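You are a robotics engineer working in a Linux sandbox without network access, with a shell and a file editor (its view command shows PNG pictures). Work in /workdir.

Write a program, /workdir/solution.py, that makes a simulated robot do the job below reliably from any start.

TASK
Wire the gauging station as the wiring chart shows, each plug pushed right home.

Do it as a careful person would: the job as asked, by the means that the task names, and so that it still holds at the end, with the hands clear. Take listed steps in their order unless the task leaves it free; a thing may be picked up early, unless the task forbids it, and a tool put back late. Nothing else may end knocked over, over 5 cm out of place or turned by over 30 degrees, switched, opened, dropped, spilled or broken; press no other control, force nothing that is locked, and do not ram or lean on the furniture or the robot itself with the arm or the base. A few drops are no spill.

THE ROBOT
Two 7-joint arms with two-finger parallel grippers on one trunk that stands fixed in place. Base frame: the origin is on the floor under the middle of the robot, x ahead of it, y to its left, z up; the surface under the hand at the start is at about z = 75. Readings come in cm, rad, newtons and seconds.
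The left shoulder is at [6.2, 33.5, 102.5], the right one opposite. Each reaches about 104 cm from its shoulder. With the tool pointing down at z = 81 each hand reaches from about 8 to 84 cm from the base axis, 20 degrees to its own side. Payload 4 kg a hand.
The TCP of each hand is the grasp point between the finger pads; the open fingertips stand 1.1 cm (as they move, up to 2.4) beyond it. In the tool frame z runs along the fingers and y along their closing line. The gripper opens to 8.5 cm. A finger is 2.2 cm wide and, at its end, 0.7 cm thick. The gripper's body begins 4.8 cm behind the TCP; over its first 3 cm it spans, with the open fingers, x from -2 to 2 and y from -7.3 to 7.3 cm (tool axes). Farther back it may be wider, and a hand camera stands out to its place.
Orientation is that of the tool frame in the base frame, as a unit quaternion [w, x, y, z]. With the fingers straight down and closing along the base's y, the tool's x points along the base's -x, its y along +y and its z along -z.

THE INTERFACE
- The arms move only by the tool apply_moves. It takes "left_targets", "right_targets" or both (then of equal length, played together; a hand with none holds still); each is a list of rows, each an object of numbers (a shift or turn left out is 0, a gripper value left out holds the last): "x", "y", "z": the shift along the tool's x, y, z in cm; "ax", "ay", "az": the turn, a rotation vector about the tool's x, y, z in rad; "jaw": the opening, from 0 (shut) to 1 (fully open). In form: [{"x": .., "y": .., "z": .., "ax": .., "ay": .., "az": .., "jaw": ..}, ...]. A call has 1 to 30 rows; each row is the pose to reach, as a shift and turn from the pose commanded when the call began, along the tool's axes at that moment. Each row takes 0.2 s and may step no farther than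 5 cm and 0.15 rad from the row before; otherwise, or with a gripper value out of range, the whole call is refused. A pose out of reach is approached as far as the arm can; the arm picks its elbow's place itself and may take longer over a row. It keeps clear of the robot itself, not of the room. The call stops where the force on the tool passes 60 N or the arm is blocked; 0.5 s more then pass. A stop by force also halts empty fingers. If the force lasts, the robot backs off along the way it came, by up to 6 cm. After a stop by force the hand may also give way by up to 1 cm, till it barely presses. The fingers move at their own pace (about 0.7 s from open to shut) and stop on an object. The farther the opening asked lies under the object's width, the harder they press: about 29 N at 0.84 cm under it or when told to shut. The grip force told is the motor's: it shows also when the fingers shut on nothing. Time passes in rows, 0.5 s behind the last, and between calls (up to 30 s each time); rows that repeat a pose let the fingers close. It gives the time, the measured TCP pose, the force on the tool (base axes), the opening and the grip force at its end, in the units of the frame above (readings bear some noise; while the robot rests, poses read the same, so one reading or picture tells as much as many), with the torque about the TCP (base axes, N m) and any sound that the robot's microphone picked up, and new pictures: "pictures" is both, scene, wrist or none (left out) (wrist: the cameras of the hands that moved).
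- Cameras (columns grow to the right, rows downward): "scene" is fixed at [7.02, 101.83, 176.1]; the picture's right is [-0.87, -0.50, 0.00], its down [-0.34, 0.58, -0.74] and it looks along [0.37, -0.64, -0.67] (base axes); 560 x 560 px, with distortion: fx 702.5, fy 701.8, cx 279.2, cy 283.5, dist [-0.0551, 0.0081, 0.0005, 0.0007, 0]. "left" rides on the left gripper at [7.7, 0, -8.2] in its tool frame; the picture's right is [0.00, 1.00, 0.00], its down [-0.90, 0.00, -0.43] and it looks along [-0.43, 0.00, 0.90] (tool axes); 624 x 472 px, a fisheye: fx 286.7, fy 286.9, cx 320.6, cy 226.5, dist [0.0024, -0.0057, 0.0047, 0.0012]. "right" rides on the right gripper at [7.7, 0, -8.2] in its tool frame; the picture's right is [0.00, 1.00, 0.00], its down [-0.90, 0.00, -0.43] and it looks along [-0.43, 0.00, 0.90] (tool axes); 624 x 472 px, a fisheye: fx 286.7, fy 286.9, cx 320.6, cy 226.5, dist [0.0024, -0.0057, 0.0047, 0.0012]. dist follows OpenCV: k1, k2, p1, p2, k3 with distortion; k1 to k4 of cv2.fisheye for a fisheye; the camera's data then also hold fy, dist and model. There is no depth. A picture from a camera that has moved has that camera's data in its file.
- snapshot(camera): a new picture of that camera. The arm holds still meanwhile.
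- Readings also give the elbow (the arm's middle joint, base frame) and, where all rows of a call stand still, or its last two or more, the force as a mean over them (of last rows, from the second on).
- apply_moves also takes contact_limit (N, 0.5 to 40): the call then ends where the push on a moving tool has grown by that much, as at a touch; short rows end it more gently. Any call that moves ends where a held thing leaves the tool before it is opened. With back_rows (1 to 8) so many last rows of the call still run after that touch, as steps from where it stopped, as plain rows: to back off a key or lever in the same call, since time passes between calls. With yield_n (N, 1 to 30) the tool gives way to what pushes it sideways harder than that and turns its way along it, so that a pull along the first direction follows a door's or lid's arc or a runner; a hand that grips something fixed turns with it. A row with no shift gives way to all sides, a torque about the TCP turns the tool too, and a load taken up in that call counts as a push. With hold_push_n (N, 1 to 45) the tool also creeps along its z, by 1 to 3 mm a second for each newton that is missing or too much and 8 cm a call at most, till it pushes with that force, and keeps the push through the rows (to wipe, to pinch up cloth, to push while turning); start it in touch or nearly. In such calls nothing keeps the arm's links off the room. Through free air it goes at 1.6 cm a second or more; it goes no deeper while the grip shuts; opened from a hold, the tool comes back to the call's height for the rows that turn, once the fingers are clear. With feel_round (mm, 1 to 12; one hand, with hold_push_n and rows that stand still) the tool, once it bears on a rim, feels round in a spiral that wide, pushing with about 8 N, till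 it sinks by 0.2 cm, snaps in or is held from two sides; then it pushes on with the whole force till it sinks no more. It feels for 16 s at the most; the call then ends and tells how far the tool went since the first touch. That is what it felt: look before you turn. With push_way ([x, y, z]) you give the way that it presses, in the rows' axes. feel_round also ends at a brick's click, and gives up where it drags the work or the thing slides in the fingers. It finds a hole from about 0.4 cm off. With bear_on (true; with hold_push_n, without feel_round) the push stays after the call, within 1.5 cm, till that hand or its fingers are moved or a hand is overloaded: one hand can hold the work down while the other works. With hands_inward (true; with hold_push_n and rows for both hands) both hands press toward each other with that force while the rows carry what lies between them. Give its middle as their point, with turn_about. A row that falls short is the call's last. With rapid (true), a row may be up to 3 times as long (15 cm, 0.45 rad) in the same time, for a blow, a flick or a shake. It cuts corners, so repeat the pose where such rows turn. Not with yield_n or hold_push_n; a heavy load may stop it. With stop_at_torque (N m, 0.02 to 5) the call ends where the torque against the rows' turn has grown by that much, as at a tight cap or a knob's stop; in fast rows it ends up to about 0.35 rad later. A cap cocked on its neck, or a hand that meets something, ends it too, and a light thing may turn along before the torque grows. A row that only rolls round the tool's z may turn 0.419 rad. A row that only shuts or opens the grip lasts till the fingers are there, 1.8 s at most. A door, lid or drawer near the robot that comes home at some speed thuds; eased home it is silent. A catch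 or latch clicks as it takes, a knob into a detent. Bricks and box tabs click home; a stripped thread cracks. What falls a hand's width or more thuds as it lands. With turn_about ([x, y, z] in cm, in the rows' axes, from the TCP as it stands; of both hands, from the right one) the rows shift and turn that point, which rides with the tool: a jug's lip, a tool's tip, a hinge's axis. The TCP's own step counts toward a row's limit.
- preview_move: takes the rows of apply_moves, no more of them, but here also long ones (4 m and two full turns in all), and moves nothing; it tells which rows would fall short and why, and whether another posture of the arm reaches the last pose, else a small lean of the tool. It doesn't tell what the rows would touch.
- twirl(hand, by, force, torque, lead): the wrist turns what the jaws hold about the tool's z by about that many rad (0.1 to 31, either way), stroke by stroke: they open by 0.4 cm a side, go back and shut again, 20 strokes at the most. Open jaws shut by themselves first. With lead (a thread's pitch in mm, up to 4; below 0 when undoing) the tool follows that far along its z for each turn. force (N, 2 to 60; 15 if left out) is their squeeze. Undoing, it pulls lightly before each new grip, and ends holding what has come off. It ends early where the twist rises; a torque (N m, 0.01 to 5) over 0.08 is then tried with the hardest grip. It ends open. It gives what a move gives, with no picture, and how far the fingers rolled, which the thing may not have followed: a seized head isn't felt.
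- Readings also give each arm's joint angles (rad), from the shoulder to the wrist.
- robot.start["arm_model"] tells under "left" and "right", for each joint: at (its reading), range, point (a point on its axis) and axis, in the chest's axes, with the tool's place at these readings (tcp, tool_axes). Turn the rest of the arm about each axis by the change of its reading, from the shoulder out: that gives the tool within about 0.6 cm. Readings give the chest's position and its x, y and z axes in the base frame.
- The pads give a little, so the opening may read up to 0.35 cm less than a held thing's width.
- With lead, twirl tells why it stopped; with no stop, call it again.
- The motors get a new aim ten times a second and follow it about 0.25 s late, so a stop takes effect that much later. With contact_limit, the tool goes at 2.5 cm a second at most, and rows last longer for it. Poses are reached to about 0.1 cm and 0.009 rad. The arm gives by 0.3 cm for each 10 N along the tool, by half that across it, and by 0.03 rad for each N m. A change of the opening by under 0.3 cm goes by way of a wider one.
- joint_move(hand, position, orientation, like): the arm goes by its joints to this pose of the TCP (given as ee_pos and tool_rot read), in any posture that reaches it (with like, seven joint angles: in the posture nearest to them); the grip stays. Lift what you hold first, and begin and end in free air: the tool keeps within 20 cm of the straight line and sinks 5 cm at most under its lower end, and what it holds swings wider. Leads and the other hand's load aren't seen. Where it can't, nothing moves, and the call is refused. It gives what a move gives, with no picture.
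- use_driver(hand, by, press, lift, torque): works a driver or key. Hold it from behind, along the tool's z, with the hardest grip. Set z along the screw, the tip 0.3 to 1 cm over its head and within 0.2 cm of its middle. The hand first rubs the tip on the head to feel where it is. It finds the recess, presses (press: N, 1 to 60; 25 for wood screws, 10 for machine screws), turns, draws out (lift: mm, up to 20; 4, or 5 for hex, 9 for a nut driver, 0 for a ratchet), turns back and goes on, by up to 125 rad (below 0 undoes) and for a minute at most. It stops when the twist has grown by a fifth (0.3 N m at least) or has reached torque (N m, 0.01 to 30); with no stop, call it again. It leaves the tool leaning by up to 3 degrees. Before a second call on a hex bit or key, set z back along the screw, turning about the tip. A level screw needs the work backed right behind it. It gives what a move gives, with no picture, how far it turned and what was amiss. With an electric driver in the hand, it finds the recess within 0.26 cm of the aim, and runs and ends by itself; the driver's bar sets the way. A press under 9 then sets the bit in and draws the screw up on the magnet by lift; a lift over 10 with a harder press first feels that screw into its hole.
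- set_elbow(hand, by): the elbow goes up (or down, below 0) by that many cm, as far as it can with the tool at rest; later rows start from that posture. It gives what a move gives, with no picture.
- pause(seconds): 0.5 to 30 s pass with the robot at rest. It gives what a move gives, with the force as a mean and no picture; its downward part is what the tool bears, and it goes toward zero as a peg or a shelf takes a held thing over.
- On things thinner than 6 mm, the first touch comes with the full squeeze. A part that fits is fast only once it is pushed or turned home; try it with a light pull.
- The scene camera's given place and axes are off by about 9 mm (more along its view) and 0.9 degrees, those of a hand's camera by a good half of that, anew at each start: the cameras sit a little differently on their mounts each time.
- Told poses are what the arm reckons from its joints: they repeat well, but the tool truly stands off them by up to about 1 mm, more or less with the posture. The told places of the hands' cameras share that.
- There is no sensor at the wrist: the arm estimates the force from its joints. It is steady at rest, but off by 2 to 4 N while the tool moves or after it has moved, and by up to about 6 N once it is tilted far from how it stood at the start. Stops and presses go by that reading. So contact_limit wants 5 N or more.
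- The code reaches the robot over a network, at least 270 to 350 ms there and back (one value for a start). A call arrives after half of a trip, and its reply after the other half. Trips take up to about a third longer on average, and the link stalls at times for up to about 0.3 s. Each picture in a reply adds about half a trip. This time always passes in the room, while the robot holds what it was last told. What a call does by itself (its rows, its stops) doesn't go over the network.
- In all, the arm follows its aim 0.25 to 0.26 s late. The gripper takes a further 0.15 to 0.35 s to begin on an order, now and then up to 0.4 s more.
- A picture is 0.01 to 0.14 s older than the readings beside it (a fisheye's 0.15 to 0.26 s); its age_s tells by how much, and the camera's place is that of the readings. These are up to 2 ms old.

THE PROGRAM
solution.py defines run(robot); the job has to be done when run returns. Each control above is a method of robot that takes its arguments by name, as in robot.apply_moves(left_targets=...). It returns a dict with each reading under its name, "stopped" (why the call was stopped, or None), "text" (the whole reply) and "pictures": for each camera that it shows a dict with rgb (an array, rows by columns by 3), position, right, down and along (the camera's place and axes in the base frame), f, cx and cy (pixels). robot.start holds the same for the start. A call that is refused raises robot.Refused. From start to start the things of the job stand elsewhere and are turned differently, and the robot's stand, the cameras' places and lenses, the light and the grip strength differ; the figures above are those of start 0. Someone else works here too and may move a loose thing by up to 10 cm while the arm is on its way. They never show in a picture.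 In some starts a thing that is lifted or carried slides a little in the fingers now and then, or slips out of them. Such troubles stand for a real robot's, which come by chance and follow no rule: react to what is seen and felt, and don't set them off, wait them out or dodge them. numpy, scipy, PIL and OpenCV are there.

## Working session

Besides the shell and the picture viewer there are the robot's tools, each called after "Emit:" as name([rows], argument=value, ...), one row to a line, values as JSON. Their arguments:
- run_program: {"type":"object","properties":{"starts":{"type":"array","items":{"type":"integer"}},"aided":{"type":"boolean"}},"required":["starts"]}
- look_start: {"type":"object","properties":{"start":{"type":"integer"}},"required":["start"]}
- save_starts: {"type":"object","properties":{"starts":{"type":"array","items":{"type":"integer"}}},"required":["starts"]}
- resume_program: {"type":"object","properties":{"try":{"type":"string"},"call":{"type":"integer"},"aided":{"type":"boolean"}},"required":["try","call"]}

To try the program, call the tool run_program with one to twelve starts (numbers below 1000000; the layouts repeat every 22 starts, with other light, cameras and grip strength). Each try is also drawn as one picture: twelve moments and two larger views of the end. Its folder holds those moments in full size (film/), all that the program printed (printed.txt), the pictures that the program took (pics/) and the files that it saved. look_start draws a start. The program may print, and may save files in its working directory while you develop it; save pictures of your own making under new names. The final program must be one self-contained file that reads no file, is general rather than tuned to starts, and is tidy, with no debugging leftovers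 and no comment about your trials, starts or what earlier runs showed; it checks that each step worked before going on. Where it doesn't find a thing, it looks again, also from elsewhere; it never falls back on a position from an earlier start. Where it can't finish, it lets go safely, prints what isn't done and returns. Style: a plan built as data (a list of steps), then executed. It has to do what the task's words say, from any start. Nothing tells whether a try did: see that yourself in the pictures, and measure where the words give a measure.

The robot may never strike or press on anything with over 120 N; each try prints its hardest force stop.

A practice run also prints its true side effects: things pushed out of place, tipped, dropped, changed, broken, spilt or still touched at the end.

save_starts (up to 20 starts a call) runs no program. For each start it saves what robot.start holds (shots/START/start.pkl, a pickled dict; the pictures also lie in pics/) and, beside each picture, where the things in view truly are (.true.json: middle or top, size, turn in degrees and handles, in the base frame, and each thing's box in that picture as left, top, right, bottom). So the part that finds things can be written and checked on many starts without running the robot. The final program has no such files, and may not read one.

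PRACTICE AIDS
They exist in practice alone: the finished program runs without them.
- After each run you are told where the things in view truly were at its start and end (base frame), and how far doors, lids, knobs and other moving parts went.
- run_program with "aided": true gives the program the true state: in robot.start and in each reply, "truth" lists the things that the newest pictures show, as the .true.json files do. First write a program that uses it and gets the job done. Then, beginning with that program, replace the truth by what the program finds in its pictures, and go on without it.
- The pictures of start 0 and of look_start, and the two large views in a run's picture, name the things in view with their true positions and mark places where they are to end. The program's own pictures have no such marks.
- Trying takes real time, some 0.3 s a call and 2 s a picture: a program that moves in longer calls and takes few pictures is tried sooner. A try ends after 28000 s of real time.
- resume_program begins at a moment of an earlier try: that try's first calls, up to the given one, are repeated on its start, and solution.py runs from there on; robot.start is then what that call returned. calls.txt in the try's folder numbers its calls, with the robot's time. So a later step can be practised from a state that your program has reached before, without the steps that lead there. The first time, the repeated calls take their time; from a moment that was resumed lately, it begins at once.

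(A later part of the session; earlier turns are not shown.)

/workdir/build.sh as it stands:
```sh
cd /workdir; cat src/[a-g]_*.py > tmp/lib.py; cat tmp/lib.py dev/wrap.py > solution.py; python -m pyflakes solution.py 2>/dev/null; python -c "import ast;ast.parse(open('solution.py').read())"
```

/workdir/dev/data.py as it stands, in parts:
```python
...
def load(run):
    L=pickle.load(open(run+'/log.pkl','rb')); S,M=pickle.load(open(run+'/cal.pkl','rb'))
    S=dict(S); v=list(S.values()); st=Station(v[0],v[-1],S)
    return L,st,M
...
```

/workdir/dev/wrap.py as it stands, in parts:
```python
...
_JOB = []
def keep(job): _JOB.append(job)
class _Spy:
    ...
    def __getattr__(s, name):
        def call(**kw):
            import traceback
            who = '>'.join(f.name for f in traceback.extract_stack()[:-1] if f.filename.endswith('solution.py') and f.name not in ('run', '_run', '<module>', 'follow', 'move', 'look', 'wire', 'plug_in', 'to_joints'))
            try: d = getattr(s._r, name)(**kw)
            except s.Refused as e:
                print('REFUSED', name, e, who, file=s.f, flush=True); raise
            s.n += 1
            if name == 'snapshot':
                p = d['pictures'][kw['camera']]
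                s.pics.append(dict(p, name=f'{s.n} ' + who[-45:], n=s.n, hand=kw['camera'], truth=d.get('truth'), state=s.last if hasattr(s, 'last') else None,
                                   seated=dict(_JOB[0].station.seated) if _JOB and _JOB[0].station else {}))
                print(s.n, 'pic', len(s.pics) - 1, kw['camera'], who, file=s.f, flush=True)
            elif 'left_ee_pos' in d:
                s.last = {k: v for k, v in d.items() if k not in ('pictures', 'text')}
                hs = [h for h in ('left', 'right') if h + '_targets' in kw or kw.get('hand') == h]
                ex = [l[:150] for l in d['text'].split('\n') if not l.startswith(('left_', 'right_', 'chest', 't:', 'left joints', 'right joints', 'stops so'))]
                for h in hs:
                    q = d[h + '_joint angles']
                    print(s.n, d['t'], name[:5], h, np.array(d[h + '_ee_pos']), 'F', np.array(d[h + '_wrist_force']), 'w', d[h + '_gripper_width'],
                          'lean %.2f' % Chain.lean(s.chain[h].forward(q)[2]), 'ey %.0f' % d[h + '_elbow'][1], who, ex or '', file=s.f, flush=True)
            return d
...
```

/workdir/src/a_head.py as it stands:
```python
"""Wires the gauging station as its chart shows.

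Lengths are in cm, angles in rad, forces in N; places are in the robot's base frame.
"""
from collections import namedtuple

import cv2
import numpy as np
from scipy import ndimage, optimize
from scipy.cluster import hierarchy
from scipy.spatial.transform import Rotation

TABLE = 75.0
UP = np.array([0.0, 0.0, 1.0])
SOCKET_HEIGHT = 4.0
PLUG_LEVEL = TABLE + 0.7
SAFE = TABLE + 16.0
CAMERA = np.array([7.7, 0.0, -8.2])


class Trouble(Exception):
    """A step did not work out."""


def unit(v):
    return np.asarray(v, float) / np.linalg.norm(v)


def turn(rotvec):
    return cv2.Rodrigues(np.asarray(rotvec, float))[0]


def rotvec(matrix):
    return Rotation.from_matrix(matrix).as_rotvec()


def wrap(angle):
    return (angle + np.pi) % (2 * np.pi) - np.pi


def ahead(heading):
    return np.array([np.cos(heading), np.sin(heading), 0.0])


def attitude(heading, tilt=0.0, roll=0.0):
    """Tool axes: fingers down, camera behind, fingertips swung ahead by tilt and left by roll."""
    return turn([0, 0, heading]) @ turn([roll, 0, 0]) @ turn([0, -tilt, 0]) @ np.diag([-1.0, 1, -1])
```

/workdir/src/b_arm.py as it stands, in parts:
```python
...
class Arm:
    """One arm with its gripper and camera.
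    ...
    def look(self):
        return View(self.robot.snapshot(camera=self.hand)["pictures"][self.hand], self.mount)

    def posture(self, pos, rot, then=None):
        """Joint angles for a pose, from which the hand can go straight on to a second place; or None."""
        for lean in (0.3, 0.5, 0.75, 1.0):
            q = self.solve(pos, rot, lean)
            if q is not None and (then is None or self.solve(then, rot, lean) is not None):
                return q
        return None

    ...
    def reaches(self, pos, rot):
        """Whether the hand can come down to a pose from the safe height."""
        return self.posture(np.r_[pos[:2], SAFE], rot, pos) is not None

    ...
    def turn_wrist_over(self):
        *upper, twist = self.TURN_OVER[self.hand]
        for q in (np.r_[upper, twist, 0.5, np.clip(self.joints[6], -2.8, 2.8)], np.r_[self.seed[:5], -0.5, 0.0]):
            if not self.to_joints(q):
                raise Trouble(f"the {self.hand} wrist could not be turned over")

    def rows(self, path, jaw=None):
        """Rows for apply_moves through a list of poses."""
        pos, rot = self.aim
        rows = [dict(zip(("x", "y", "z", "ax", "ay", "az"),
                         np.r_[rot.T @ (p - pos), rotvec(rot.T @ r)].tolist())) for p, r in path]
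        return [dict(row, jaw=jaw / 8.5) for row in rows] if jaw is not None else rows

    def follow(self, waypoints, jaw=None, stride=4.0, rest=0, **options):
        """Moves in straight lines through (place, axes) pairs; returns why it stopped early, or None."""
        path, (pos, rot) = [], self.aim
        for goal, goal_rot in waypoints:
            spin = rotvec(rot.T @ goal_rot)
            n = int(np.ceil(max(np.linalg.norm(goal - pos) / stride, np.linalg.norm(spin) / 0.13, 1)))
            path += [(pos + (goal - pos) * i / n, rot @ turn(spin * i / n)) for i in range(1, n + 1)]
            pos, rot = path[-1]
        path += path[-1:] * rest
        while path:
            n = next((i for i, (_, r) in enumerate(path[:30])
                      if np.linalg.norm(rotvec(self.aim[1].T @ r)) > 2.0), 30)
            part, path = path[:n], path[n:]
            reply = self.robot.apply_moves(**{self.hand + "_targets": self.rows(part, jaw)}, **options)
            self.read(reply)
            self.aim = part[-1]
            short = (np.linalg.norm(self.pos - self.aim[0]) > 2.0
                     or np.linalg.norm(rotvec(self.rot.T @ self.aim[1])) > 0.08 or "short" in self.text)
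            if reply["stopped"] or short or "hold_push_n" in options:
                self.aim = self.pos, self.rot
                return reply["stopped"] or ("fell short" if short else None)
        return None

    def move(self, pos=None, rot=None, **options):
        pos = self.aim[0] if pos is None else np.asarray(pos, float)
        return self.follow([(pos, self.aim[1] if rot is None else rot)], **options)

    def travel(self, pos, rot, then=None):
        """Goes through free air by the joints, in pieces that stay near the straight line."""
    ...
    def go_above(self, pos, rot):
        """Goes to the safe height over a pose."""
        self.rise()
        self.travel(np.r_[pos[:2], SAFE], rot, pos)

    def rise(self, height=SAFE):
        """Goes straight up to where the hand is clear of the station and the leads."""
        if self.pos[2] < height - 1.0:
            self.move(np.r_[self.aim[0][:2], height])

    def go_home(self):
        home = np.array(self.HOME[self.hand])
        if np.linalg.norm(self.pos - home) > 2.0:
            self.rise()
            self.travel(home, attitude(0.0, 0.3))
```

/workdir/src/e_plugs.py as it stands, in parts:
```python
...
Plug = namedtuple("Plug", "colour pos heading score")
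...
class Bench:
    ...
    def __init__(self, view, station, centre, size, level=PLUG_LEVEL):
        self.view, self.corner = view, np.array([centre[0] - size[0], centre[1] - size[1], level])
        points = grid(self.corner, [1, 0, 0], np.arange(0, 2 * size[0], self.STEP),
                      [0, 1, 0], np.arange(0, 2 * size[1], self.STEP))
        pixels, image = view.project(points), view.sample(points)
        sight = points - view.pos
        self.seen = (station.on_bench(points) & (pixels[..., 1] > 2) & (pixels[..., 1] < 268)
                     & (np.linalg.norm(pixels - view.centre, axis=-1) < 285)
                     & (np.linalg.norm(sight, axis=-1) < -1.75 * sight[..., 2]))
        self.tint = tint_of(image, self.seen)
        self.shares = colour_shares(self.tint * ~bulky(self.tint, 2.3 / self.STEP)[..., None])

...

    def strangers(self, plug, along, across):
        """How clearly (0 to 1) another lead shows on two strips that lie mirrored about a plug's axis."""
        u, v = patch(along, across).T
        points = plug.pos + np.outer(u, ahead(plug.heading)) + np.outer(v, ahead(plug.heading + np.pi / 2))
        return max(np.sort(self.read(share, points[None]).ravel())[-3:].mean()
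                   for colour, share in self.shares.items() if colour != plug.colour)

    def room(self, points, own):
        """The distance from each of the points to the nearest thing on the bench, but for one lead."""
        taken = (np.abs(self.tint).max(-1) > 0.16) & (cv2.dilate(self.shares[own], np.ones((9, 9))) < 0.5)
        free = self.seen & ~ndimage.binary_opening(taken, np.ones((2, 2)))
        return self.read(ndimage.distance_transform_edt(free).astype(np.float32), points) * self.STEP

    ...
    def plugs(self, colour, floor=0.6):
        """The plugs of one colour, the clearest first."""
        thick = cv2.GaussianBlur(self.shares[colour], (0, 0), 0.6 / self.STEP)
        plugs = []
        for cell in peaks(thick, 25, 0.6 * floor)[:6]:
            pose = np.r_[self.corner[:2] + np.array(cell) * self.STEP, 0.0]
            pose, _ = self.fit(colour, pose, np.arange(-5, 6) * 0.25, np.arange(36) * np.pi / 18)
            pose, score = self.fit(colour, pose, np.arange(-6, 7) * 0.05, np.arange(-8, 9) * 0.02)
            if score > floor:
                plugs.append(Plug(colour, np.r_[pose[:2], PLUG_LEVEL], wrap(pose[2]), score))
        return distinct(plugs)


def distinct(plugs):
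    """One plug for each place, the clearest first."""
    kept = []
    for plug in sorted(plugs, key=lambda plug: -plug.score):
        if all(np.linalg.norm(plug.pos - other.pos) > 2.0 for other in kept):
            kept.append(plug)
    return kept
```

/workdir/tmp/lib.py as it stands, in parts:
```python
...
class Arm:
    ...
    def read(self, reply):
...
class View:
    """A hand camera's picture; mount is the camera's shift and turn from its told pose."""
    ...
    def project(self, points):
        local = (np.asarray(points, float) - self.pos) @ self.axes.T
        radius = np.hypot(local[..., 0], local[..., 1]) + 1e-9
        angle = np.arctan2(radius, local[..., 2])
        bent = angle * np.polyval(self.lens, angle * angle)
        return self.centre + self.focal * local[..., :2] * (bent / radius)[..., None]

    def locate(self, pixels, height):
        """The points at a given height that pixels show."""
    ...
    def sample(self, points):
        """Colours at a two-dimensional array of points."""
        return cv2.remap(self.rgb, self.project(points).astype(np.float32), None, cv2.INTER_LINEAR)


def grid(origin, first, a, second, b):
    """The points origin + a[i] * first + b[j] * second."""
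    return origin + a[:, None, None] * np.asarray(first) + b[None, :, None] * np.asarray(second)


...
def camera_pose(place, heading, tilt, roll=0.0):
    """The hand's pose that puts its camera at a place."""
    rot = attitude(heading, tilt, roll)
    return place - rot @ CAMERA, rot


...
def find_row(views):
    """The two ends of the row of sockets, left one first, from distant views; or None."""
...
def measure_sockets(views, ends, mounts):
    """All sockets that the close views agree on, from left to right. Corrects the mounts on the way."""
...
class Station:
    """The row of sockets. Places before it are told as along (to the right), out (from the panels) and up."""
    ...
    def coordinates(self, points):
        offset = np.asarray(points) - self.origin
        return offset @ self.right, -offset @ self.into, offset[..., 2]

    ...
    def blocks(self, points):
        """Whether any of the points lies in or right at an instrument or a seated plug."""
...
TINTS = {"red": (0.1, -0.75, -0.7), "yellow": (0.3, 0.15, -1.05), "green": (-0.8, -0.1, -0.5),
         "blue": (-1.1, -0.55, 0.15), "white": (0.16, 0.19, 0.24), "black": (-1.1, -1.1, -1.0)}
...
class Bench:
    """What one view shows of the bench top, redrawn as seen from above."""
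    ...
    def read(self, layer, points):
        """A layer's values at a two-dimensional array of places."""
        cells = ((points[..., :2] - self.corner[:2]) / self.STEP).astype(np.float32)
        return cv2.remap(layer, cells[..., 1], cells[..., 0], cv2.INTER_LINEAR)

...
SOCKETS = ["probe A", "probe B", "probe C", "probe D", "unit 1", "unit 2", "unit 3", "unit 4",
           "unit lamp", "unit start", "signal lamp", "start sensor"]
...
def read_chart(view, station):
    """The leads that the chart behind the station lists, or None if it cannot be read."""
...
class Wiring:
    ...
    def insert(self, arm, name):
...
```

```bash
cd /workdir && cat > tmp/t20.py <<'E'
import sys; sys.path.insert(0,'dev')
from data import *
col=dict(zip(SOCKETS,'red yellow green blue green red blue yellow white black white black'.split()))
for run in sys.argv[1:]:
    L,st,M=load(run)
    V=[View(p,M[p['hand']]) for p in L if p['name'].endswith('inspect')][-4:]
    o=[]
    for n in SOCKETS:
        seat=st.seat(n); v=min(V,key=lambda v:np.linalg.norm(v.pos-seat))
        b=Bench(v,st,seat,(12.,12.),seat[2])
        outs=np.arange(-1.2,4.0,0.05)
        pts=grid(seat,-st.into,outs,st.right,np.array([-0.45,-0.35,0.35,0.45]))
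        prof=b.read(b.shares[col[n]],pts).mean(1)
        body=prof[(outs>-0.8)&(outs<1.2)].mean()
        best=max(TINTS,key=lambda c:b.read(b.shares[c],pts)[(outs>-0.8)&(outs<1.2)].mean())
        # rear edge by gradient of raw image
        raw=np.log(v.sample(grid(seat,-st.into,outs,st.right,np.array([-0.45,-0.3,0,0.3,0.45])))+3).mean(1)
        ref=raw[(outs>0)&(outs<1)].mean(0)
        outs2=np.arange(-3,0,0.05); raw2=np.log(v.sample(grid(seat,-st.into,outs2,st.right,np.array([-0.3,0,0.3])))+3).mean(1)
        d=np.linalg.norm(raw2-ref,axis=1); front=outs2[np.flatnonzero(d>0.6)[-1]] if (d>0.6).any() else -9
        rear=outs[np.flatnonzero((prof<0.5*body)&(outs>0.5))[0]] if ((prof<0.5*body)&(outs>0.5)).any() else 9
        o.append('%s %.2f%s f%.1f r%.1f'%(col[n][:3],body,'' if best==col[n] else '!',front,rear))
    print(run[5:],' | '.join(o))
E
python tmp/t20.py runs/013_start*
```

```text
013_start0 red 1.00 f-1.9 r1.9 | yel 1.00 f-1.7 r1.9 | gre 0.76 f-2.1 r2.0 | blu 1.00 f-2.0 r1.9 | gre 1.00 f-1.9 r1.8 | red 1.00 f-2.0 r1.8 | blu 1.00 f-2.1 r1.8 | yel 1.00 f-1.9 r1.8 | whi 1.00 f-2.0 r1.7 | bla 1.00 f-2.0 r2.2 | whi 0.80 f-2.1 r1.5 | bla 1.00 f-1.3 r2.7
013_start1 red 1.00 f-2.0 r1.8 | yel 1.00 f-1.8 r1.8 | gre 1.00 f-2.2 r1.7 | blu 1.00 f-2.1 r1.7 | gre 1.00 f-2.0 r1.7 | red 1.00 f-2.0 r1.8 | blu 1.00 f-2.0 r1.8 | yel 1.00 f-1.9 r1.8 | whi 0.99 f-2.1 r1.7 | bla 1.00 f-1.9 r2.1 | whi 0.74 f-2.1 r1.6 | bla 0.97 f-1.9 r2.1
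013_start11 red 1.00 f-2.0 r1.8 | yel 1.00 f-1.9 r1.8 | gre 1.00 f-2.2 r1.8 | blu 1.00 f-2.1 r1.8 | gre 1.00 f-2.2 r1.8 | red 1.00 f-1.9 r1.8 | blu 1.00 f-2.1 r1.8 | yel 1.00 f-2.0 r1.7 | whi 0.88 f-2.1 r1.6 | bla 1.00 f-2.0 r2.0 | whi 0.76 f-2.1 r1.6 | bla 1.00 f-1.9 r2.0
013_start2 red 1.00 f-2.0 r1.8 | yel 1.00 f-1.8 r1.8 | gre 1.00 f-2.2 r1.7 | blu 1.00 f-2.2 r1.7 | gre 1.00 f-2.1 r1.7 | red 1.00 f-2.0 r1.8 | blu 1.00 f-2.1 r1.7 | yel 1.00 f-2.0 r1.8 | whi 0.99 f-2.1 r1.6 | bla 1.00 f-1.9 r2.1 | whi 0.79 f-2.0 r1.6 | bla 1.00 f-1.8 r2.2
```

```bash
cd /workdir && cp src/g_job.py tmp/g_job_013.py && cat > src/g_job.py <<'E'
# ---------------------------------------------------------------- the work

Grasp = namedtuple("Grasp", "arm plug backwards")
Held = namedtuple("Held", "colour offset backwards")
TILT = 0.2
OPEN = 2.6
SLACK = 42.0


def fingers_at(point, heading, clear, tilt=TILT):
    """The hand's pose with the fingertips over a point, their lowest corner that clear of the bench."""
    rot = attitude(heading, tilt)
    return np.r_[point[:2], TABLE + clear + 1.1 * np.sin(tilt)] - 2.4 * rot[:, 2], rot


def grasp_pose(plug, backwards=False, clear=0.15, shift=0.0):
    return fingers_at(plug.pos + (shift - 0.25) * ahead(plug.heading), plug.heading + np.pi * backwards, clear)


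def hand_outline(pos, rot, jaw):
    """Points on the outside of the fingers, the gripper's body and its camera."""
    z = np.linspace(-12.0, 2.4, 25)
    half = np.interp(z, [-10.0, -7.8, -6.5, -2.2, -1.8, 1.4, 2.4],
                     np.r_[4.5, 7.1, 7.1, jaw / 2 + np.array([3.4, 1.3, 1.3, 0.7])])
    deep = np.interp(z, [-12.0, -7.8, -4.8, -1.8], [4.0, 2.0, 2.0, 1.1])
    signs = np.stack(np.meshgrid(*[[-1, 0, 1]] * 3), -1).reshape(-1, 3)
    body = [np.c_[x * deep, y * half, z] for x, y, _ in signs[::3]]
    return pos + np.vstack(body + [CAMERA + 2.2 * signs]) @ rot.T


class Wiring:
    """The robot at the station: what it knows, and the steps that it can take."""
    # Places to look at the bench from: hand, share of the row's length, distance from the panels.
    LOOKOUTS = [("left", 0.12, 23.0), ("right", 0.9, 23.0), ("left", 0.4, 18.0), ("right", 0.68, 18.0),
                ("left", -0.12, 26.0), ("right", 1.1, 26.0)]

    def __init__(self, robot):
        self.arms = {hand: Arm(robot, hand) for hand in ("left", "right")}
        self.active = "left"
        self.station = None
        self.leads, self.loose, self.benches = [], [], []
        self.proud = []

    def call_up(self, hand):
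        """Sends the other arm out of the way and returns this one, raised."""
        for arm in self.arms.values():
            if arm.hand != hand:
                arm.go_home()
        self.active = hand
        self.arms[hand].rise()
        return self.arms[hand]

    # ------------------------------------------------------------ looking

    def look_from(self, hand, share, out, up, tilt=0.0):
        """A view from a place before the station; None if that is out of reach."""
        station = self.station
        pose = camera_pose(station.place(share * station.length, out, up), station.heading, tilt)
        if self.arms[hand].posture(*pose) is None:
            return None
        self.call_up(hand).travel(*pose)
        return self.arms[hand].look()

    def find_row_ends(self):
        views = []
        for x, ys, z, tilt in ((35.0, (27.0, -22.0), 112.0, 0.35), (42.0, (36.0, -30.0), 104.0, 0.45),
                               (34.0, (30.0, -26.0), 100.0, 0.6)):
            for arm, y in zip(self.arms.values(), ys):
                if arm.posture(*(pose := camera_pose(np.array([x, y, z]), 0.0, tilt))) is not None:
                    arm.travel(*pose)
                    views.append(arm.look())
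            if (ends := find_row(views)) is not None:
                return ends
        raise Trouble("no row of sockets is in sight")

    def find_station(self):
        ends, views = self.find_row_ends(), []
        row = Station(*ends)
        for distance, shift in ((24.0, 0.0), (22.0, -0.08), (26.0, 0.08)):
            for hand, side in (("left", 1), ("right", -1)):
                arm = self.call_up(hand)
                for share, yaw, dip, roll in ((0.2, -0.55, 0.72, 0.0), (0.05, 0.0, 0.9, 0.0), (0.2, 0.0, 0.8, -0.3),
                                              (0.42, 0.0, 0.75, 0.3), (0.3, 0.55, 0.72, 0.0)):
                    heading = row.heading + side * yaw
                    target = row.place((0.5 - side * (0.5 - share - shift)) * row.length, 0.0, SOCKET_HEIGHT)
                    sight = ahead(heading) * np.cos(dip) - UP * np.sin(dip)
                    pose = camera_pose(target - distance * sight, heading, np.pi / 2 - dip - 0.4, side * roll)
                    if arm.posture(*pose) is not None:
                        arm.travel(*pose)
                        views.append(arm.look())
            sockets = measure_sockets(views, ends, [arm.mount for arm in self.arms.values()])
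            if len(sockets) == len(SOCKETS):
                self.station = Station(sockets[0], sockets[-1], dict(zip(SOCKETS, sockets)))
                return True
        raise Trouble(f"{len(sockets)} sockets are in sight, not {len(SOCKETS)}")

    def study_chart(self):
        for hand, share, out in (("right", 0.55, 12.0), ("left", 0.45, 12.0), ("right", 0.62, 8.0), ("left", 0.38, 8.0)):
            view = self.look_from(hand, share, out, 42.0, 0.95)
            if view is not None and (leads := read_chart(view, self.station)):
                self.leads = leads
                note("chart", hand, leads)
                return True
        raise Trouble("the chart cannot be read")

    def observe(self, view, centre, size):
        """Brings the list of loose plugs up to date from a view of a part of the bench."""
        bench = Bench(view, self.station, centre, size)
        self.loose = [plug for plug in self.loose if not bench.shows(plug.pos[None, None])]
        self.loose += [plug for colour in TINTS for plug in bench.plugs(colour)]
        return bench

    def survey(self, colours=tuple(TINTS)):
        """Looks the bench over, from one place after another till the loose plugs of these colours are found."""
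        lookouts = sorted(self.LOOKOUTS[:2], key=lambda lookout: lookout[0] != self.active) + self.LOOKOUTS[2:]
        for hand, share, out in lookouts:
            if all(len(self.plugs(colour, 0.7)) == self.missing(colour) for colour in colours):
                break
            if (view := self.look_from(hand, share, out, 38.0)) is not None:
                centre = self.station.place(share * self.station.length, 16.0)
                self.benches = self.benches[-4:] + [self.observe(view, centre, (22.0, 40.0))]
        return True

    def missing(self, colour):
        return 2 - list(self.station.seated.values()).count(colour)

    def plugs(self, colour, floor=0.0):
        """The loose plugs of a colour where they were last seen, the clearest first."""
        seen = [plug for plug in self.loose if plug.colour == colour and plug.score > floor]
        return distinct(seen)[:max(self.missing(colour), 0)]

    def forget(self, colour):
        self.loose = [plug for plug in self.loose if plug.colour != colour]

    # ------------------------------------------------------------ choosing

    def fits(self, arm, pos, rot, jaw=OPEN):
        return not self.station.blocks(hand_outline(pos, rot, jaw)) and arm.reaches(pos, rot)

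    def cramped(self, plug):
        """Whether a plug lies too near the panels for the hand."""
        pos, rot = grasp_pose(plug)
        return self.station.blocks(hand_outline(pos + 0.5 * self.station.into, rot, OPEN))

    def crowded(self, plug):
        """Whether another plug lies where the fingers have to go."""
        for colour in TINTS:
            for other in self.plugs(colour, 0.7):
                body = other.pos - plug.pos + np.outer(np.linspace(-1.5, 1.5, 7), ahead(other.heading))
                u, v = np.abs(body @ ahead(plug.heading)), np.abs(body @ ahead(plug.heading + np.pi / 2))
                if np.linalg.norm(other.pos - plug.pos) > 1.0 and ((u < 1.6) & (v < 2.6)).any():
                    return True
        return False

    def grasps(self, plug):
        """The ways to take hold of a plug where it lies."""
        return [Grasp(arm, plug, backwards) for backwards in (False, True) for arm in self.arms.values()
                if not self.crowded(plug) and self.fits(arm, *grasp_pose(plug, backwards))]

    def before_socket(self, arm, name, offset=2.0 * UP):
        """The hand's pose with a plug, held at that offset, just before a socket; None if out of reach."""
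        into = self.station.into
        for roll in (0.0, 0.2, 0.35):
            rot = attitude(self.station.heading, TILT, roll if arm.hand == "right" else -roll)
            pos = self.station.seat(name) - 2.1 * into - rot @ offset
            if arm.posture(np.r_[pos[:2], SAFE] - 3.0 * into, rot, pos + 2.5 * into) is not None:
                return pos, rot
        return None

    def anchor(self, colour):
        """The socket that holds one plug of a lead, or None."""
        return next((self.station.sockets[name] for name, seated in self.station.seated.items()
                     if seated == colour), None)

    # ------------------------------------------------------------ handling

    @staticmethod
    def lower(arm, pos):
        """Goes straight down to a place near the bench; returns how far above it something was touched."""
        arm.move(pos + 3.0 * UP)
        touched = (arm.move(pos + 0.8 * UP, stride=0.5, contact_limit=8)
                   or arm.move(pos, stride=0.12, contact_limit=6))
        if not touched:
            return 0.0
        arm.move(arm.pos + 0.1 * UP)
        return arm.aim[0][2] - pos[2]

    def hover(self, grasp):
        """Brings the open fingers over a plug and finds it anew from there. Returns the grasp and the view of it."""
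        arm, plug, backwards = grasp
        for _ in range(4):
            pos, rot = grasp_pose(plug, backwards)
            if not self.fits(arm, pos + 0.3 * UP - 0.3 * self.station.into, rot):
                break
            if np.linalg.norm((pos - arm.pos)[:2]) > 8.0 or np.linalg.norm(rotvec(arm.rot.T @ rot)) > 0.3:
                arm.go_above(pos, rot)
            arm.move(pos + 6.0 * UP, rot, jaw=OPEN, rest=2)
            bench = self.observe(arm.look(), plug.pos, (12.0, 12.0))
            seen = max((other for other in bench.plugs(plug.colour, 0.45)
                        if other.score > 0.6 or np.linalg.norm(other.pos - plug.pos) < 1.5),
                       key=lambda other: other.score - 0.03 * np.linalg.norm(other.pos - plug.pos), default=None)
            note('hover', plug.colour, seen and (seen.pos - plug.pos, round(wrap(seen.heading - plug.heading), 2), round(seen.score, 2)))
            if seen is None:
                self.forget(plug.colour)
                break
            if np.linalg.norm(seen.pos - plug.pos) < 1.0 and abs(wrap(seen.heading - plug.heading)) < 0.2:
                if self.crowded(seen):
                    break
                return grasp._replace(plug=seen), bench
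            plug = seen
        raise Trouble(f"the {plug.colour} plug is not where it can be taken")

    def comb(self, grasp, way):
        """Runs the open fingers along a plug, which pushes off a cable that lies across it."""
        arm, plug, backwards = grasp
        for begin, end in ((-3.2, 4.0), (-3.2, 2.0)):
            poses = [grasp_pose(plug, backwards, 0.45, way * shift) for shift in (begin, end)]
            if all(self.fits(arm, *pose) for pose in poses):
                arm.move(poses[0][0] + 6.0 * UP, poses[0][1])
                high = self.lower(arm, poses[0][0])
                arm.move(poses[1][0] + high * UP, stride=0.5, contact_limit=10)
                arm.move(arm.aim[0] + 6.0 * UP)
                return

    def pick(self, grasp):
        arm = self.call_up(grasp.arm.hand)
        grasp, bench = self.hover(grasp)
        for way in (1, -1):
            note('cover', round(bench.strangers(grasp.plug, (-1.5, 1.5), (0.0, 0.3)), 2), 'beside', round(bench.strangers(grasp.plug, (-1.6, 1.2), (0.9, 1.4)), 2))
            if bench.strangers(grasp.plug, (-1.5, 1.5), (0.0, 0.3)) < 0.5:
                break
            self.comb(grasp, way)
            grasp, bench = self.hover(grasp)
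        plug = grasp.plug
        clear = 0.45 if bench.strangers(plug, (-1.6, 1.2), (0.9, 1.4)) > 0.85 else 0.15
        pos, rot = grasp_pose(plug, grasp.backwards, clear)
        arm.move(pos + 5.0 * UP, rot)
        self.loose = [other for other in self.loose if np.linalg.norm(other.pos - plug.pos) > 2.0]
        if clear + self.lower(arm, pos) > 0.75:
            raise Trouble(f"something keeps the fingers off the {plug.colour} plug")
        arm.move(jaw=0.0, rest=3)
        note('closed', clear, round(arm.pos[2] - pos[2], 2), arm.width)
        if not 1.25 < arm.width < 1.52:
            raise Trouble(f"the fingers did not get the {plug.colour} plug alone")
        arm.held = Held(plug.colour, arm.rot.T @ (plug.pos - arm.pos) * [1, 0, 1], grasp.backwards)
        anchor, lifted = self.anchor(plug.colour), np.r_[pos[:2], SAFE]
        if anchor is not None and np.linalg.norm(lifted - anchor) > SLACK:
            lifted += unit((anchor - lifted) * [1, 1, 0]) * (np.linalg.norm(lifted - anchor) - SLACK)
        arm.follow([(arm.aim[0] + 2.5 * UP, rot), (lifted, rot)], stride=2.0)
        self.check_hold(arm)

    @staticmethod
    def check_hold(arm):
        if not 1.2 < arm.width < 1.6:
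            raise Trouble(f"the {arm.held.colour} plug slipped out of the fingers")

    def rake(self, plug):
        """Draws a plug away from the panels with the fingertips: from behind it, or else from on top."""
        station = self.station
        along, out, _ = station.coordinates(plug.pos)
        for shift in (0.0, -1.0, 1.0, -2.0, 2.0):
            pos, rot = fingers_at(station.place(along + shift, max(out - 3.0, 1.45)), station.heading, 0.45, 0.25)
            for hand in sorted(self.arms, reverse=bool(pos[1] < 0)):
                if self.fits(self.arms[hand], pos, rot, 1.2):
                    arm = self.call_up(hand)
                    arm.go_above(pos, rot)
                    arm.move(pos + 8.0 * UP, jaw=1.2, rest=3)
                    high = self.lower(arm, pos)
                    note('rake', plug.colour, np.array([along, out, wrap(plug.heading - station.heading)]), round(high, 2))
                    bearing = dict(hold_push_n=5, push_way=(rot.T @ -UP).tolist()) if high else dict(contact_limit=12)
                    arm.move(arm.aim[0] - max(9.5 - out, 5.0) * station.into, stride=0.4, **bearing)
                    arm.move(arm.aim[0] + 0.3 * station.into + 7.0 * UP, jaw=OPEN, stride=2.0, rest=2)
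                    self.loose = [other for other in self.loose if np.linalg.norm(other.pos - plug.pos) > 2.0]
                    self.observe(arm.look(), arm.pos, (12.0, 12.0))
                    return
        raise Trouble(f"the {plug.colour} plug lies where the fingers cannot get at it")

    def lay_down(self, arm, name=None):
        """Lays the held plug on a free place, if it can be one from where it can go into the named socket."""
        station, held = self.station, arm.held
        places = grid(station.place(0.0, 0.0, PLUG_LEVEL - TABLE), station.right,
                      np.arange(-10.0, station.length + 12.0, 1.5), -station.into, np.arange(11.0, 31.0, 1.5))
        room = np.zeros(places.shape[:2])
        for bench in self.benches + [Bench(arm.look(), station, arm.pos, (22.0, 22.0))]:
            room = np.where(bench.shows(places), bench.room(places, held.colour), room)
        wish = station.seat(name) - 20.0 * station.into if name else arm.pos
        cost = 0.08 * np.linalg.norm(places - wish, axis=-1) - np.minimum(room, 3.5)
        if (anchor := self.anchor(held.colour)) is not None:
            cost += 100.0 * (np.linalg.norm(places - anchor, axis=-1) > SLACK)
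        takers = [a for a in self.arms.values() if name is None or self.before_socket(a, name)]
        for place in places.reshape(-1, 3)[np.argsort(cost.ravel())[:400]]:
            for heading in station.heading + np.array([0.0, 1.3, -1.3]):
                plug = Plug(held.colour, place, heading, 0.75)
                rot = attitude(heading + np.pi * held.backwards, TILT)
                pos = place + 0.1 * UP - rot @ held.offset
                if self.fits(arm, pos, rot) and any(self.fits(a, *grasp_pose(plug)) for a in takers):
                    note('lay down', np.array(station.coordinates(place)), round(heading, 1))
                    arm.go_above(pos, rot)
                    self.lower(arm, pos)
                    self.loose.append(plug)
                    return self.release(arm)
        raise Trouble(f"there is no free place for the {held.colour} plug")

    @staticmethod
    def release(arm):
        arm.held = None
        arm.move(jaw=2.5, rest=3)
        arm.move(arm.aim[0] + 4.0 * UP, stride=1.5)
        arm.rise()

    def rock(self, arm, name):
        """Rocks a plug that jams in a socket's mouth, pushing all the while; tells whether it snapped in."""
        station, (pos, rot) = self.station, arm.aim
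        mouth = station.sockets[name]
        askew = np.cross(station.into, pos + rot @ arm.held.offset - station.seat(name)) / 3.0
        for pitch, yaw in ((0.0, 0.0), (0.1, 0.0), (-0.1, 0.0), (0.0, 0.08), (0.0, -0.08), (0.2, 0.0)):
            spin = turn(np.clip(askew @ station.right + pitch, -0.15, 0.4) * station.right
                        + np.clip(askew[2] + yaw, -0.12, 0.12) * UP)
            arm.move(mouth + spin @ (pos - mouth), spin @ rot, rest=8,
                     hold_push_n=25, push_way=(arm.aim[1].T @ station.into).tolist())
            note('rock', askew, pitch, yaw, "snap" in arm.text, arm.force)
            if "snap" in arm.text:
                return True
        return False

    def insert(self, arm, name):
        station, colour = self.station, arm.held.colour
        pos, rot = self.before_socket(arm, name, arm.held.offset)
        arm.travel(np.r_[pos[:2], SAFE] - 3.0 * station.into, rot, pos + 2.5 * station.into)
        note(arm.look() and 'held')
        self.check_hold(arm)
        arm.move(pos + 5.5 * UP, stride=2.0)
        if arm.move(pos, stride=0.5, contact_limit=8):
            raise Trouble(f"something is in the way before {name}")
        arm.move(rest=2, hold_push_n=20, feel_round=5, push_way=(rot.T @ station.into).tolist())
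        note('insert', name, "snap" in arm.text, arm.pos + arm.rot @ arm.held.offset - station.seat(name))
        if not ("snap" in arm.text or "it sank" in arm.text and self.rock(arm, name)):
            raise Trouble(f"the {colour} plug did not snap into {name}")
        station.seated[name] = colour
        self.release(arm)

    def recover(self):
        """Frees the hand after trouble: a plug that is still held is laid down."""
        arm = self.arms[self.active]
        if arm.held is not None and arm.width > 1.0:
            into = self.station.into
            arm.move(arm.pos - into * max(7.0 - self.station.coordinates(arm.pos)[1], 0.0), stride=0.5)
            arm.rise()
            try:
                return self.lay_down(arm)
            except Trouble:
                self.lower(arm, np.r_[arm.pos[:2], TABLE + 2.8])
        if self.station is not None:
            self.release(arm)

    # ------------------------------------------------------------ steps; each tells whether its aim is reached

    def get_ready(self):
        for arm in self.arms.values():
            arm.turn_wrist_over()
        return True

    def draw_out(self, colour):
        """Draws the plugs of a lead away from the panels till the hand has room."""
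        self.survey([colour])
        cramped = [plug for plug in self.plugs(colour) if self.cramped(plug)]
        note('draw out', colour, [(np.r_[self.station.coordinates(p.pos)[:2], p.heading, p.score]) for p in self.plugs(colour)])
        if cramped:
            self.rake(cramped[0])
        return not cramped

    def plug_in(self, colour, name):
        """Puts a plug into its socket, or else brings it to a better place."""
        station = self.station
        if name in station.seated:
            return True
        self.survey([colour])
        leftmost = name == min(next(lead for lead in self.leads if name in lead.sockets).sockets, key=SOCKETS.index)
        plugs = sorted(self.plugs(colour), key=lambda plug: plug.pos @ station.right, reverse=not leftmost)
        note(colour, name, [(np.r_[station.coordinates(p.pos)[:2], p.heading, p.score]) for p in plugs])
        if not plugs:
            raise Trouble(f"no loose {colour} plug is in sight")
        grasps = next(filter(None, map(self.grasps, plugs)), None)
        if grasps is None:
            self.rake(plugs[0])
            return False
        to_left = grasps[0].plug.pos[1] + station.sockets[name][1] > 0
        grasps.sort(key=lambda grasp: (grasp.arm.hand == "left") != to_left)
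        direct = [grasp for grasp in grasps if not grasp.backwards and self.before_socket(grasp.arm, name)]
        grasp = (direct or grasps)[0]
        self.pick(grasp)
        (self.insert if direct else self.lay_down)(grasp.arm, name)
        return bool(direct)

    def push_home(self, name):
        """Takes hold of a plug that stands proud of its socket and works it in."""
        arm = self.call_up(next(hand for hand, arm in self.arms.items() if self.before_socket(arm, name)))
        pos, rot = self.before_socket(arm, name)
        pos = pos + 1.3 * self.station.into
        arm.go_above(pos, rot)
        arm.move(pos + 5.0 * UP, jaw=OPEN, rest=3)
        if not arm.move(pos, stride=0.5, contact_limit=8):
            arm.move(jaw=0.0, rest=3)
            arm.held = Held(self.station.seated[name], 2.0 * UP, False)
            self.rock(arm, name)
        self.release(arm)
        return True

    def inspect(self):
        """Looks at every socket and notes which hold their plug, and which of these plugs stand proud."""
        station = self.station
        places = sorted((("left", 0.1), ("left", 0.42), ("right", 0.6), ("right", 0.9)),
                        key=lambda place: place[0] != self.active)
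        views = [view for hand, share in places if (view := self.look_from(hand, share, 12.0, 28.0, 0.1))]
        station.seated, self.proud, self.loose = {}, [], []
        for colour, names in self.leads:
            for name in names:
                view = min(views, key=lambda view: np.linalg.norm(view.pos - station.seat(name)))
                there, home = socket_state(view, station, name, colour)
                if there:
                    station.seated[name] = colour
                if there and not home:
                    self.proud.append(name)
        note('inspect', [name for name in SOCKETS if name not in station.seated], self.proud)
        return True

    def withdraw(self):
        for arm in self.arms.values():
            arm.go_home()
        return True

    def undone(self):
        seated = self.station.seated if self.station else {}
        return [name for name in SOCKETS if name not in seated or name in self.proud]


# ---------------------------------------------------------------- the plan

Step = namedtuple("Step", "action arguments tries")
OPENING = [Step(Wiring.get_ready, (), 2), Step(Wiring.find_station, (), 2), Step(Wiring.study_chart, (), 2)]
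CLOSING = [Step(Wiring.withdraw, (), 2)]


def wiring_plan(job):
    """The steps for what is not yet done.

    Leads near the panels come first, and all leads go into the unit before any is closed into a loop,
    so that no wired lead lies on a loose one that has to be carried far.
    """
    leads = [lead for lead in job.leads if job.missing(lead.colour)]
    leads.sort(key=lambda lead: min([job.station.coordinates(plug.pos)[1] for plug in job.plugs(lead.colour)] + [99]))
    ends = [(colour, name) for colour, names in leads for name in names]
    ends.sort(key=lambda end: not end[1].startswith("unit"))
    return ([Step(Wiring.push_home, (name,), 1) for name in job.proud]
            + [Step(Wiring.draw_out, (lead.colour,), 6) for lead in leads]
            + [Step(Wiring.plug_in, end, 6) for end in ends]
            + [Step(Wiring.inspect, (), 2)])


def carry_out(job, step):
    """Tries a step till its aim is reached; tells whether it was."""
    for _ in range(step.tries):
        try:
            if step.action(job, *step.arguments):
                return True
        except Trouble as trouble:
            print(trouble)
            with suppress(Trouble):
                job.recover()
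    return False


def run(robot):
    job = Wiring(robot)
    keep(job)
    if all(carry_out(job, step) for step in OPENING):
        for _ in range(3):
            if job.undone():
                carry_out(job, Step(Wiring.survey, (), 2))
                for step in wiring_plan(job):
                    carry_out(job, step)
    for step in CLOSING:
        carry_out(job, step)
    print("Not done: " + ", ".join(job.undone()) if job.undone() else "Done: every plug is home.")
E
python - <<'E'
s=open('/workdir/src/a_head.py').read()
s=s.replace("from collections import namedtuple\n","from collections import namedtuple\nfrom contextlib import suppress\n")
open('/workdir/src/a_head.py','w').write(s)
s=open('/workdir/src/e_plugs.py').read()
s=s.replace('''        self.view, self.corner = view, np.array([centre[0] - size[0], centre[1] - size[1], level])
''','''        self.corner = np.array([centre[0] - size[0], centre[1] - size[1], level])
        self.seated = [view.locate(view.project(station.seat(name)), level) for name in station.seated]
''')
s=s.replace('''    def strangers(self''','''    def shows(self, points):
        return self.read(self.seen.astype(np.float32), points) > 0.5

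    def strangers(self''')
s=s.replace('''        taken = (np.abs(self.tint).max(-1) > 0.16) & (cv2.dilate(self.shares[own], np.ones((9, 9))) < 0.5)
''','''        taken = (np.abs(self.tint).max(-1) > 0.16) | (self.shares["white"] > 0.5)
        taken &= cv2.dilate(self.shares[own], np.ones((9, 9))) < 0.5
''')
s=s.replace('''"""The plugs of one colour, the clearest first."""''','''"""The loose plugs of one colour, the clearest first."""''')
s=s.replace('''            if score > floor:
''','''            if score > floor and all(np.linalg.norm(pose[:2] - place[:2]) > 2.5 for place in self.seated):
''')
s=s.replace('''def distinct(plugs):''','''def socket_state(view, station, name, colour):
    """Whether a socket holds a plug of a colour, and whether no gap shows between the two."""
    seat = station.seat(name)
    body, front = (grid(seat, station.into, np.arange(*span, 0.05), station.right, np.linspace(-0.35, 0.35, 3))
                   for span in ((-1.0, 0.0), (0.0, 1.55)))
    bench = Bench(view, station, seat, (12.0, 12.0), seat[2])
    gap = np.log(view.sample(front) + 3).mean(1) - np.log(view.sample(body) + 3).mean((0, 1))
    return bench.read(bench.shares[colour], body).mean() > 0.5, np.linalg.norm(gap, axis=1).max() < 0.6


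def distinct(plugs):''')
open('/workdir/src/e_plugs.py','w').write(s)
s=open('/workdir/src/b_arm.py').read()
s=s.replace('''            reply = self.robot.apply_moves(**{self.hand + "_targets": self.rows(part, jaw)}, **options)
''','''            try:
                reply = self.robot.apply_moves(**{self.hand + "_targets": self.rows(part, jaw)}, **options)
            except self.robot.Refused as refusal:
                raise Trouble(f"a move was refused: {refusal}") from refusal
''')
open('/workdir/src/b_arm.py','w').write(s)
s=open('/workdir/dev/wrap.py').read()
s=s.replace("def keep(job)","def note(*a): print(*a)\ndef keep(job)")
s=s.replace("'wire', 'plug_in', 'to_joints'","'carry_out', 'plug_in', 'to_joints', '<genexpr>', '<listcomp>', 'look_from'")
open('/workdir/dev/wrap.py','w').write(s)
E
sh build.sh; cat > tmp/t20.py <<'E'
import sys; sys.path.insert(0,'dev')
from data import *
col=dict(zip(SOCKETS,'red yellow green blue green red blue yellow white black white black'.split()))
for run in sys.argv[1:]:
    L,st,M=load(run)
    V=[View(p,M[p['hand']]) for p in L if p['name'].endswith('inspect')][-4:]
    print(run,[''.join('TF'[not x] for x in socket_state(min(V,key=lambda v:np.linalg.norm(v.pos-st.seat(n))),st,n,col[n])) for n in SOCKETS])
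    V=[View(p,M[p['hand']]) for p in L if p['name'].endswith('survey')][:2]
    print('  empty',[''.join('TF'[not x] for x in socket_state(min(V,key=lambda v:np.linalg.norm(v.pos-st.seat(n))),st,n,col[n])) for n in SOCKETS])
E
python tmp/t20.py runs/013_start*
```

```text
runs/013_start0 ['TT', 'TT', 'TT', 'TT', 'TT', 'TT', 'TT', 'TT', 'TT', 'TT', 'TT', 'TF']
  empty ['FF', 'FF', 'FF', 'FF', 'FT', 'FT', 'FT', 'FT', 'FT', 'FT', 'FF', 'FF']
runs/013_start1 ['TT', 'TT', 'TT', 'TT', 'TT', 'TT', 'TT', 'TT', 'TT', 'TT', 'TT', 'TT']
  empty ['FF', 'FF', 'FF', 'FF', 'FT', 'FT', 'FT', 'FT', 'FT', 'FT', 'FF', 'FF']
runs/013_start11 ['TT', 'TT', 'TT', 'TT', 'TT', 'TT', 'TT', 'TT', 'TT', 'TT', 'TT', 'TT']
  empty ['FF', 'FF', 'FF', 'FF', 'FT', 'FT', 'FT', 'FT', 'FT', 'FT', 'FF', 'FF']
runs/013_start2 ['TT', 'TT', 'TT', 'TT', 'TT', 'TT', 'TT', 'TT', 'TT', 'TT', 'TT', 'TT']
  empty ['FF', 'FF', 'FF', 'FF', 'FT', 'FT', 'FT', 'FT', 'FT', 'FT', 'FF', 'FF']
```

```bash
cd /workdir && python - <<'E'
s=open('/workdir/src/g_job.py').read()
s=s.replace('''                view = min(views, key=lambda view: np.linalg.norm(view.pos - station.seat(name)))
                there, home = socket_state(view, station, name, colour)
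''','''                nearest = sorted(views, key=lambda view: np.linalg.norm(view.pos - station.seat(name)))[:2]
                there, home = max(socket_state(view, station, name, colour) for view in nearest)
''')
open('/workdir/src/g_job.py','w').write(s)
E
sh build.sh; cat > dev/mock.py <<'E'
"""Kinematic stand-in: shows recorded pictures taken nearest to the camera's present pose."""
import sys; sys.path.insert(0,'/workdir/dev')
import data
from data import *
data.note=lambda *a: print('  #',*a); data.keep=lambda j: None
class Mock:
    class Refused(Exception): pass
    def __init__(s,start,run):
        s.start=pickle.load(open(f'/workdir/shots/{start}/start.pkl','rb')); s.d=dict(s.start); s.L=pickle.load(open(run+'/log.pkl','rb')); s.say=['it sank']; s.n=0
    def pose(s,h):
        w,x,y,z=s.d[h+'_tool_rot']; return np.array(s.d[h+'_ee_pos']),Rotation.from_quat([x,y,z,w]).as_matrix()
    def joint_move(s,hand,position,orientation,like):
        s.d.update({hand+'_ee_pos':position,hand+'_tool_rot':orientation,hand+'_joint angles':like,'stopped':None,'text':''}); return dict(s.d)
    def apply_moves(s,**k):
        json.dumps(k); h='left' if 'left_targets' in k else 'right'; r=k[h+'_targets'][-1]; p,R=s.pose(h); assert len(k[h+'_targets'])<=30
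        x,y,z,w=Rotation.from_matrix(R@turn([r['ax'],r['ay'],r['az']])).as_quat()
        s.d.update({h+'_ee_pos':p+R@[r['x'],r['y'],r['z']],h+'_tool_rot':[w,x,y,z],'stopped':None,'text':''})
        if 'jaw' in r: s.d[h+'_gripper_width']=max(r['jaw']*8.5,1.4)
        if 'hold_push_n' in k: s.d['text']=s.say[s.n%len(s.say)]; s.n+=1
        return dict(s.d)
    def snapshot(s,camera):
        p,R=s.pose(camera); c=p+R@CAMERA
        return {'pictures':{camera:min(s.L,key=lambda q:np.linalg.norm(np.array(q['position'])-c)+30*np.linalg.norm(np.array(q['along'])-R@[-0.43,0,0.9]))}}
if __name__=='__main__':
    m=Mock(0,'runs/013_start0'); m.L=m.L[:14]+[p for p in m.L if 'inspect' in p['name'] or 'hover' in p['name']]+pickle.load(open('runs/010_start0/log.pkl','rb'))[12:13]
    job=Wiring(m)
    print([carry_out(job,s) for s in OPENING]); job.survey()
    plan=wiring_plan(job); print([(s.action.__name__,s.arguments) for s in plan])
    m.say=['it sank','','','snap','nothing']
    for s in plan[:1]+plan[6:9]+plan[-1:]: print(s.arguments,carry_out(job,s._replace(tries=2)))
    print(job.undone()); print([carry_out(job,s) for s in wiring_plan(job)], job.withdraw())
E
python dev/mock.py 2>&1 | cut -c1-220
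```

```text
  # chart right [Lead(colour='red', sockets=('probe A', 'unit 2')), Lead(colour='yellow', sockets=('probe B', 'unit 4')), Lead(colour='green', sockets=('probe C', 'unit 1')), Lead(colour='blue', sockets=('probe D', 'unit
[True, True, True]
[('draw_out', ('yellow',)), ('draw_out', ('black',)), ('draw_out', ('blue',)), ('draw_out', ('red',)), ('draw_out', ('green',)), ('draw_out', ('white',)), ('plug_in', ('yellow', 'unit 4')), ('plug_in', ('black', 'unit st
  # draw out yellow [array([20.35,  2.65,  1.53,  0.76]), array([75.35,  2.53, -1.51,  0.74])]
  # rake yellow [20.35  2.65  1.53] 0.0
  # draw out yellow [array([20.08,  2.59,  1.53,  0.92]), array([75.35,  2.53, -1.51,  0.74])]
  # rake yellow [20.08  2.59  1.53] 0.0
('yellow',) False
  # yellow unit 4 [array([75.35,  2.53, -1.51,  0.74]), array([20.05,  2.6 ,  1.53,  0.92])]
  # hover yellow (array([ 0.1, -0.1,  0. ]), -0.06, 0.96)
  # cover 0.0 beside 0.88
  # closed 0.45 0.0 1.4
  # held
  # insert unit 4 False [-2.1   0.01  0.  ]
  # rock [-0. -0.  0.] 0.0 0.0 False [0. 0. 0.]
  # rock [-0. -0.  0.] 0.1 0.0 False [0. 0. 0.]
  # rock [-0. -0.  0.] -0.1 0.0 True [0. 0. 0.]
('yellow', 'unit 4') True
  # black unit start [array([-5.24,  5.34,  1.51,  0.96]), array([49.82,  6.47, -1.59,  0.93])]
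  # hover black (array([0. , 0.2, 0. ]), 0.06, 0.85)
  # cover 0.0 beside 0.0
  # closed 0.15 0.0 1.4
  # lay down [38.  23.   0.7] -0.0
  # black unit start [array([38.  , 23.  , -0.  ,  0.75]), array([49.82,  6.47, -1.59,  0.93])]
  # hover black (array([-0.45, -3.15,  0.  ]), -0.43, 0.83)
  # hover black (array([ 0.05, -0.05,  0.  ]), 0.0, 0.83)
  # cover 0.03 beside 0.68
  # closed 0.15 0.0 1.4
  # held
  # insert unit start False [-2.1   0.01  0.  ]
the black plug did not snap into unit start
  # lay down [42.5 11.   0.7] -0.0
('black', 'unit start') False
  # blue unit 3 [array([70.55, 15.85, -1.53,  0.87]), array([16.  , 17.32,  1.51,  0.88])]
  # hover blue (array([ 0.05, -0.2 ,  0.  ]), 0.0, 0.97)
  # cover 0.0 beside 0.58
  # closed 0.15 0.0 1.4
  # held
  # insert unit 3 False [-2.1   0.01 -0.  ]
  # rock [0. 0. 0.] 0.0 0.0 False [0. 0. 0.]
  # rock [0. 0. 0.] 0.1 0.0 False [0. 0. 0.]
  # rock [0. 0. 0.] -0.1 0.0 True [0. 0. 0.]
('blue', 'unit 3') True
  # inspect [] ['start sensor']
() True
['start sensor']
  # rock [-0. -0. -0.] 0.0 0.0 False [0. 0. 0.]
  # rock [-0. -0. -0.] 0.1 0.0 False [0. 0. 0.]
  # rock [-0. -0. -0.] -0.1 0.0 False [0. 0. 0.]
  # rock [-0. -0. -0.] 0.0 0.08 False [0. 0. 0.]
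  # rock [-0. -0. -0.] 0.0 -0.08 True [0. 0. 0.]
  # inspect [] ['start sensor']
[True, True] True
```

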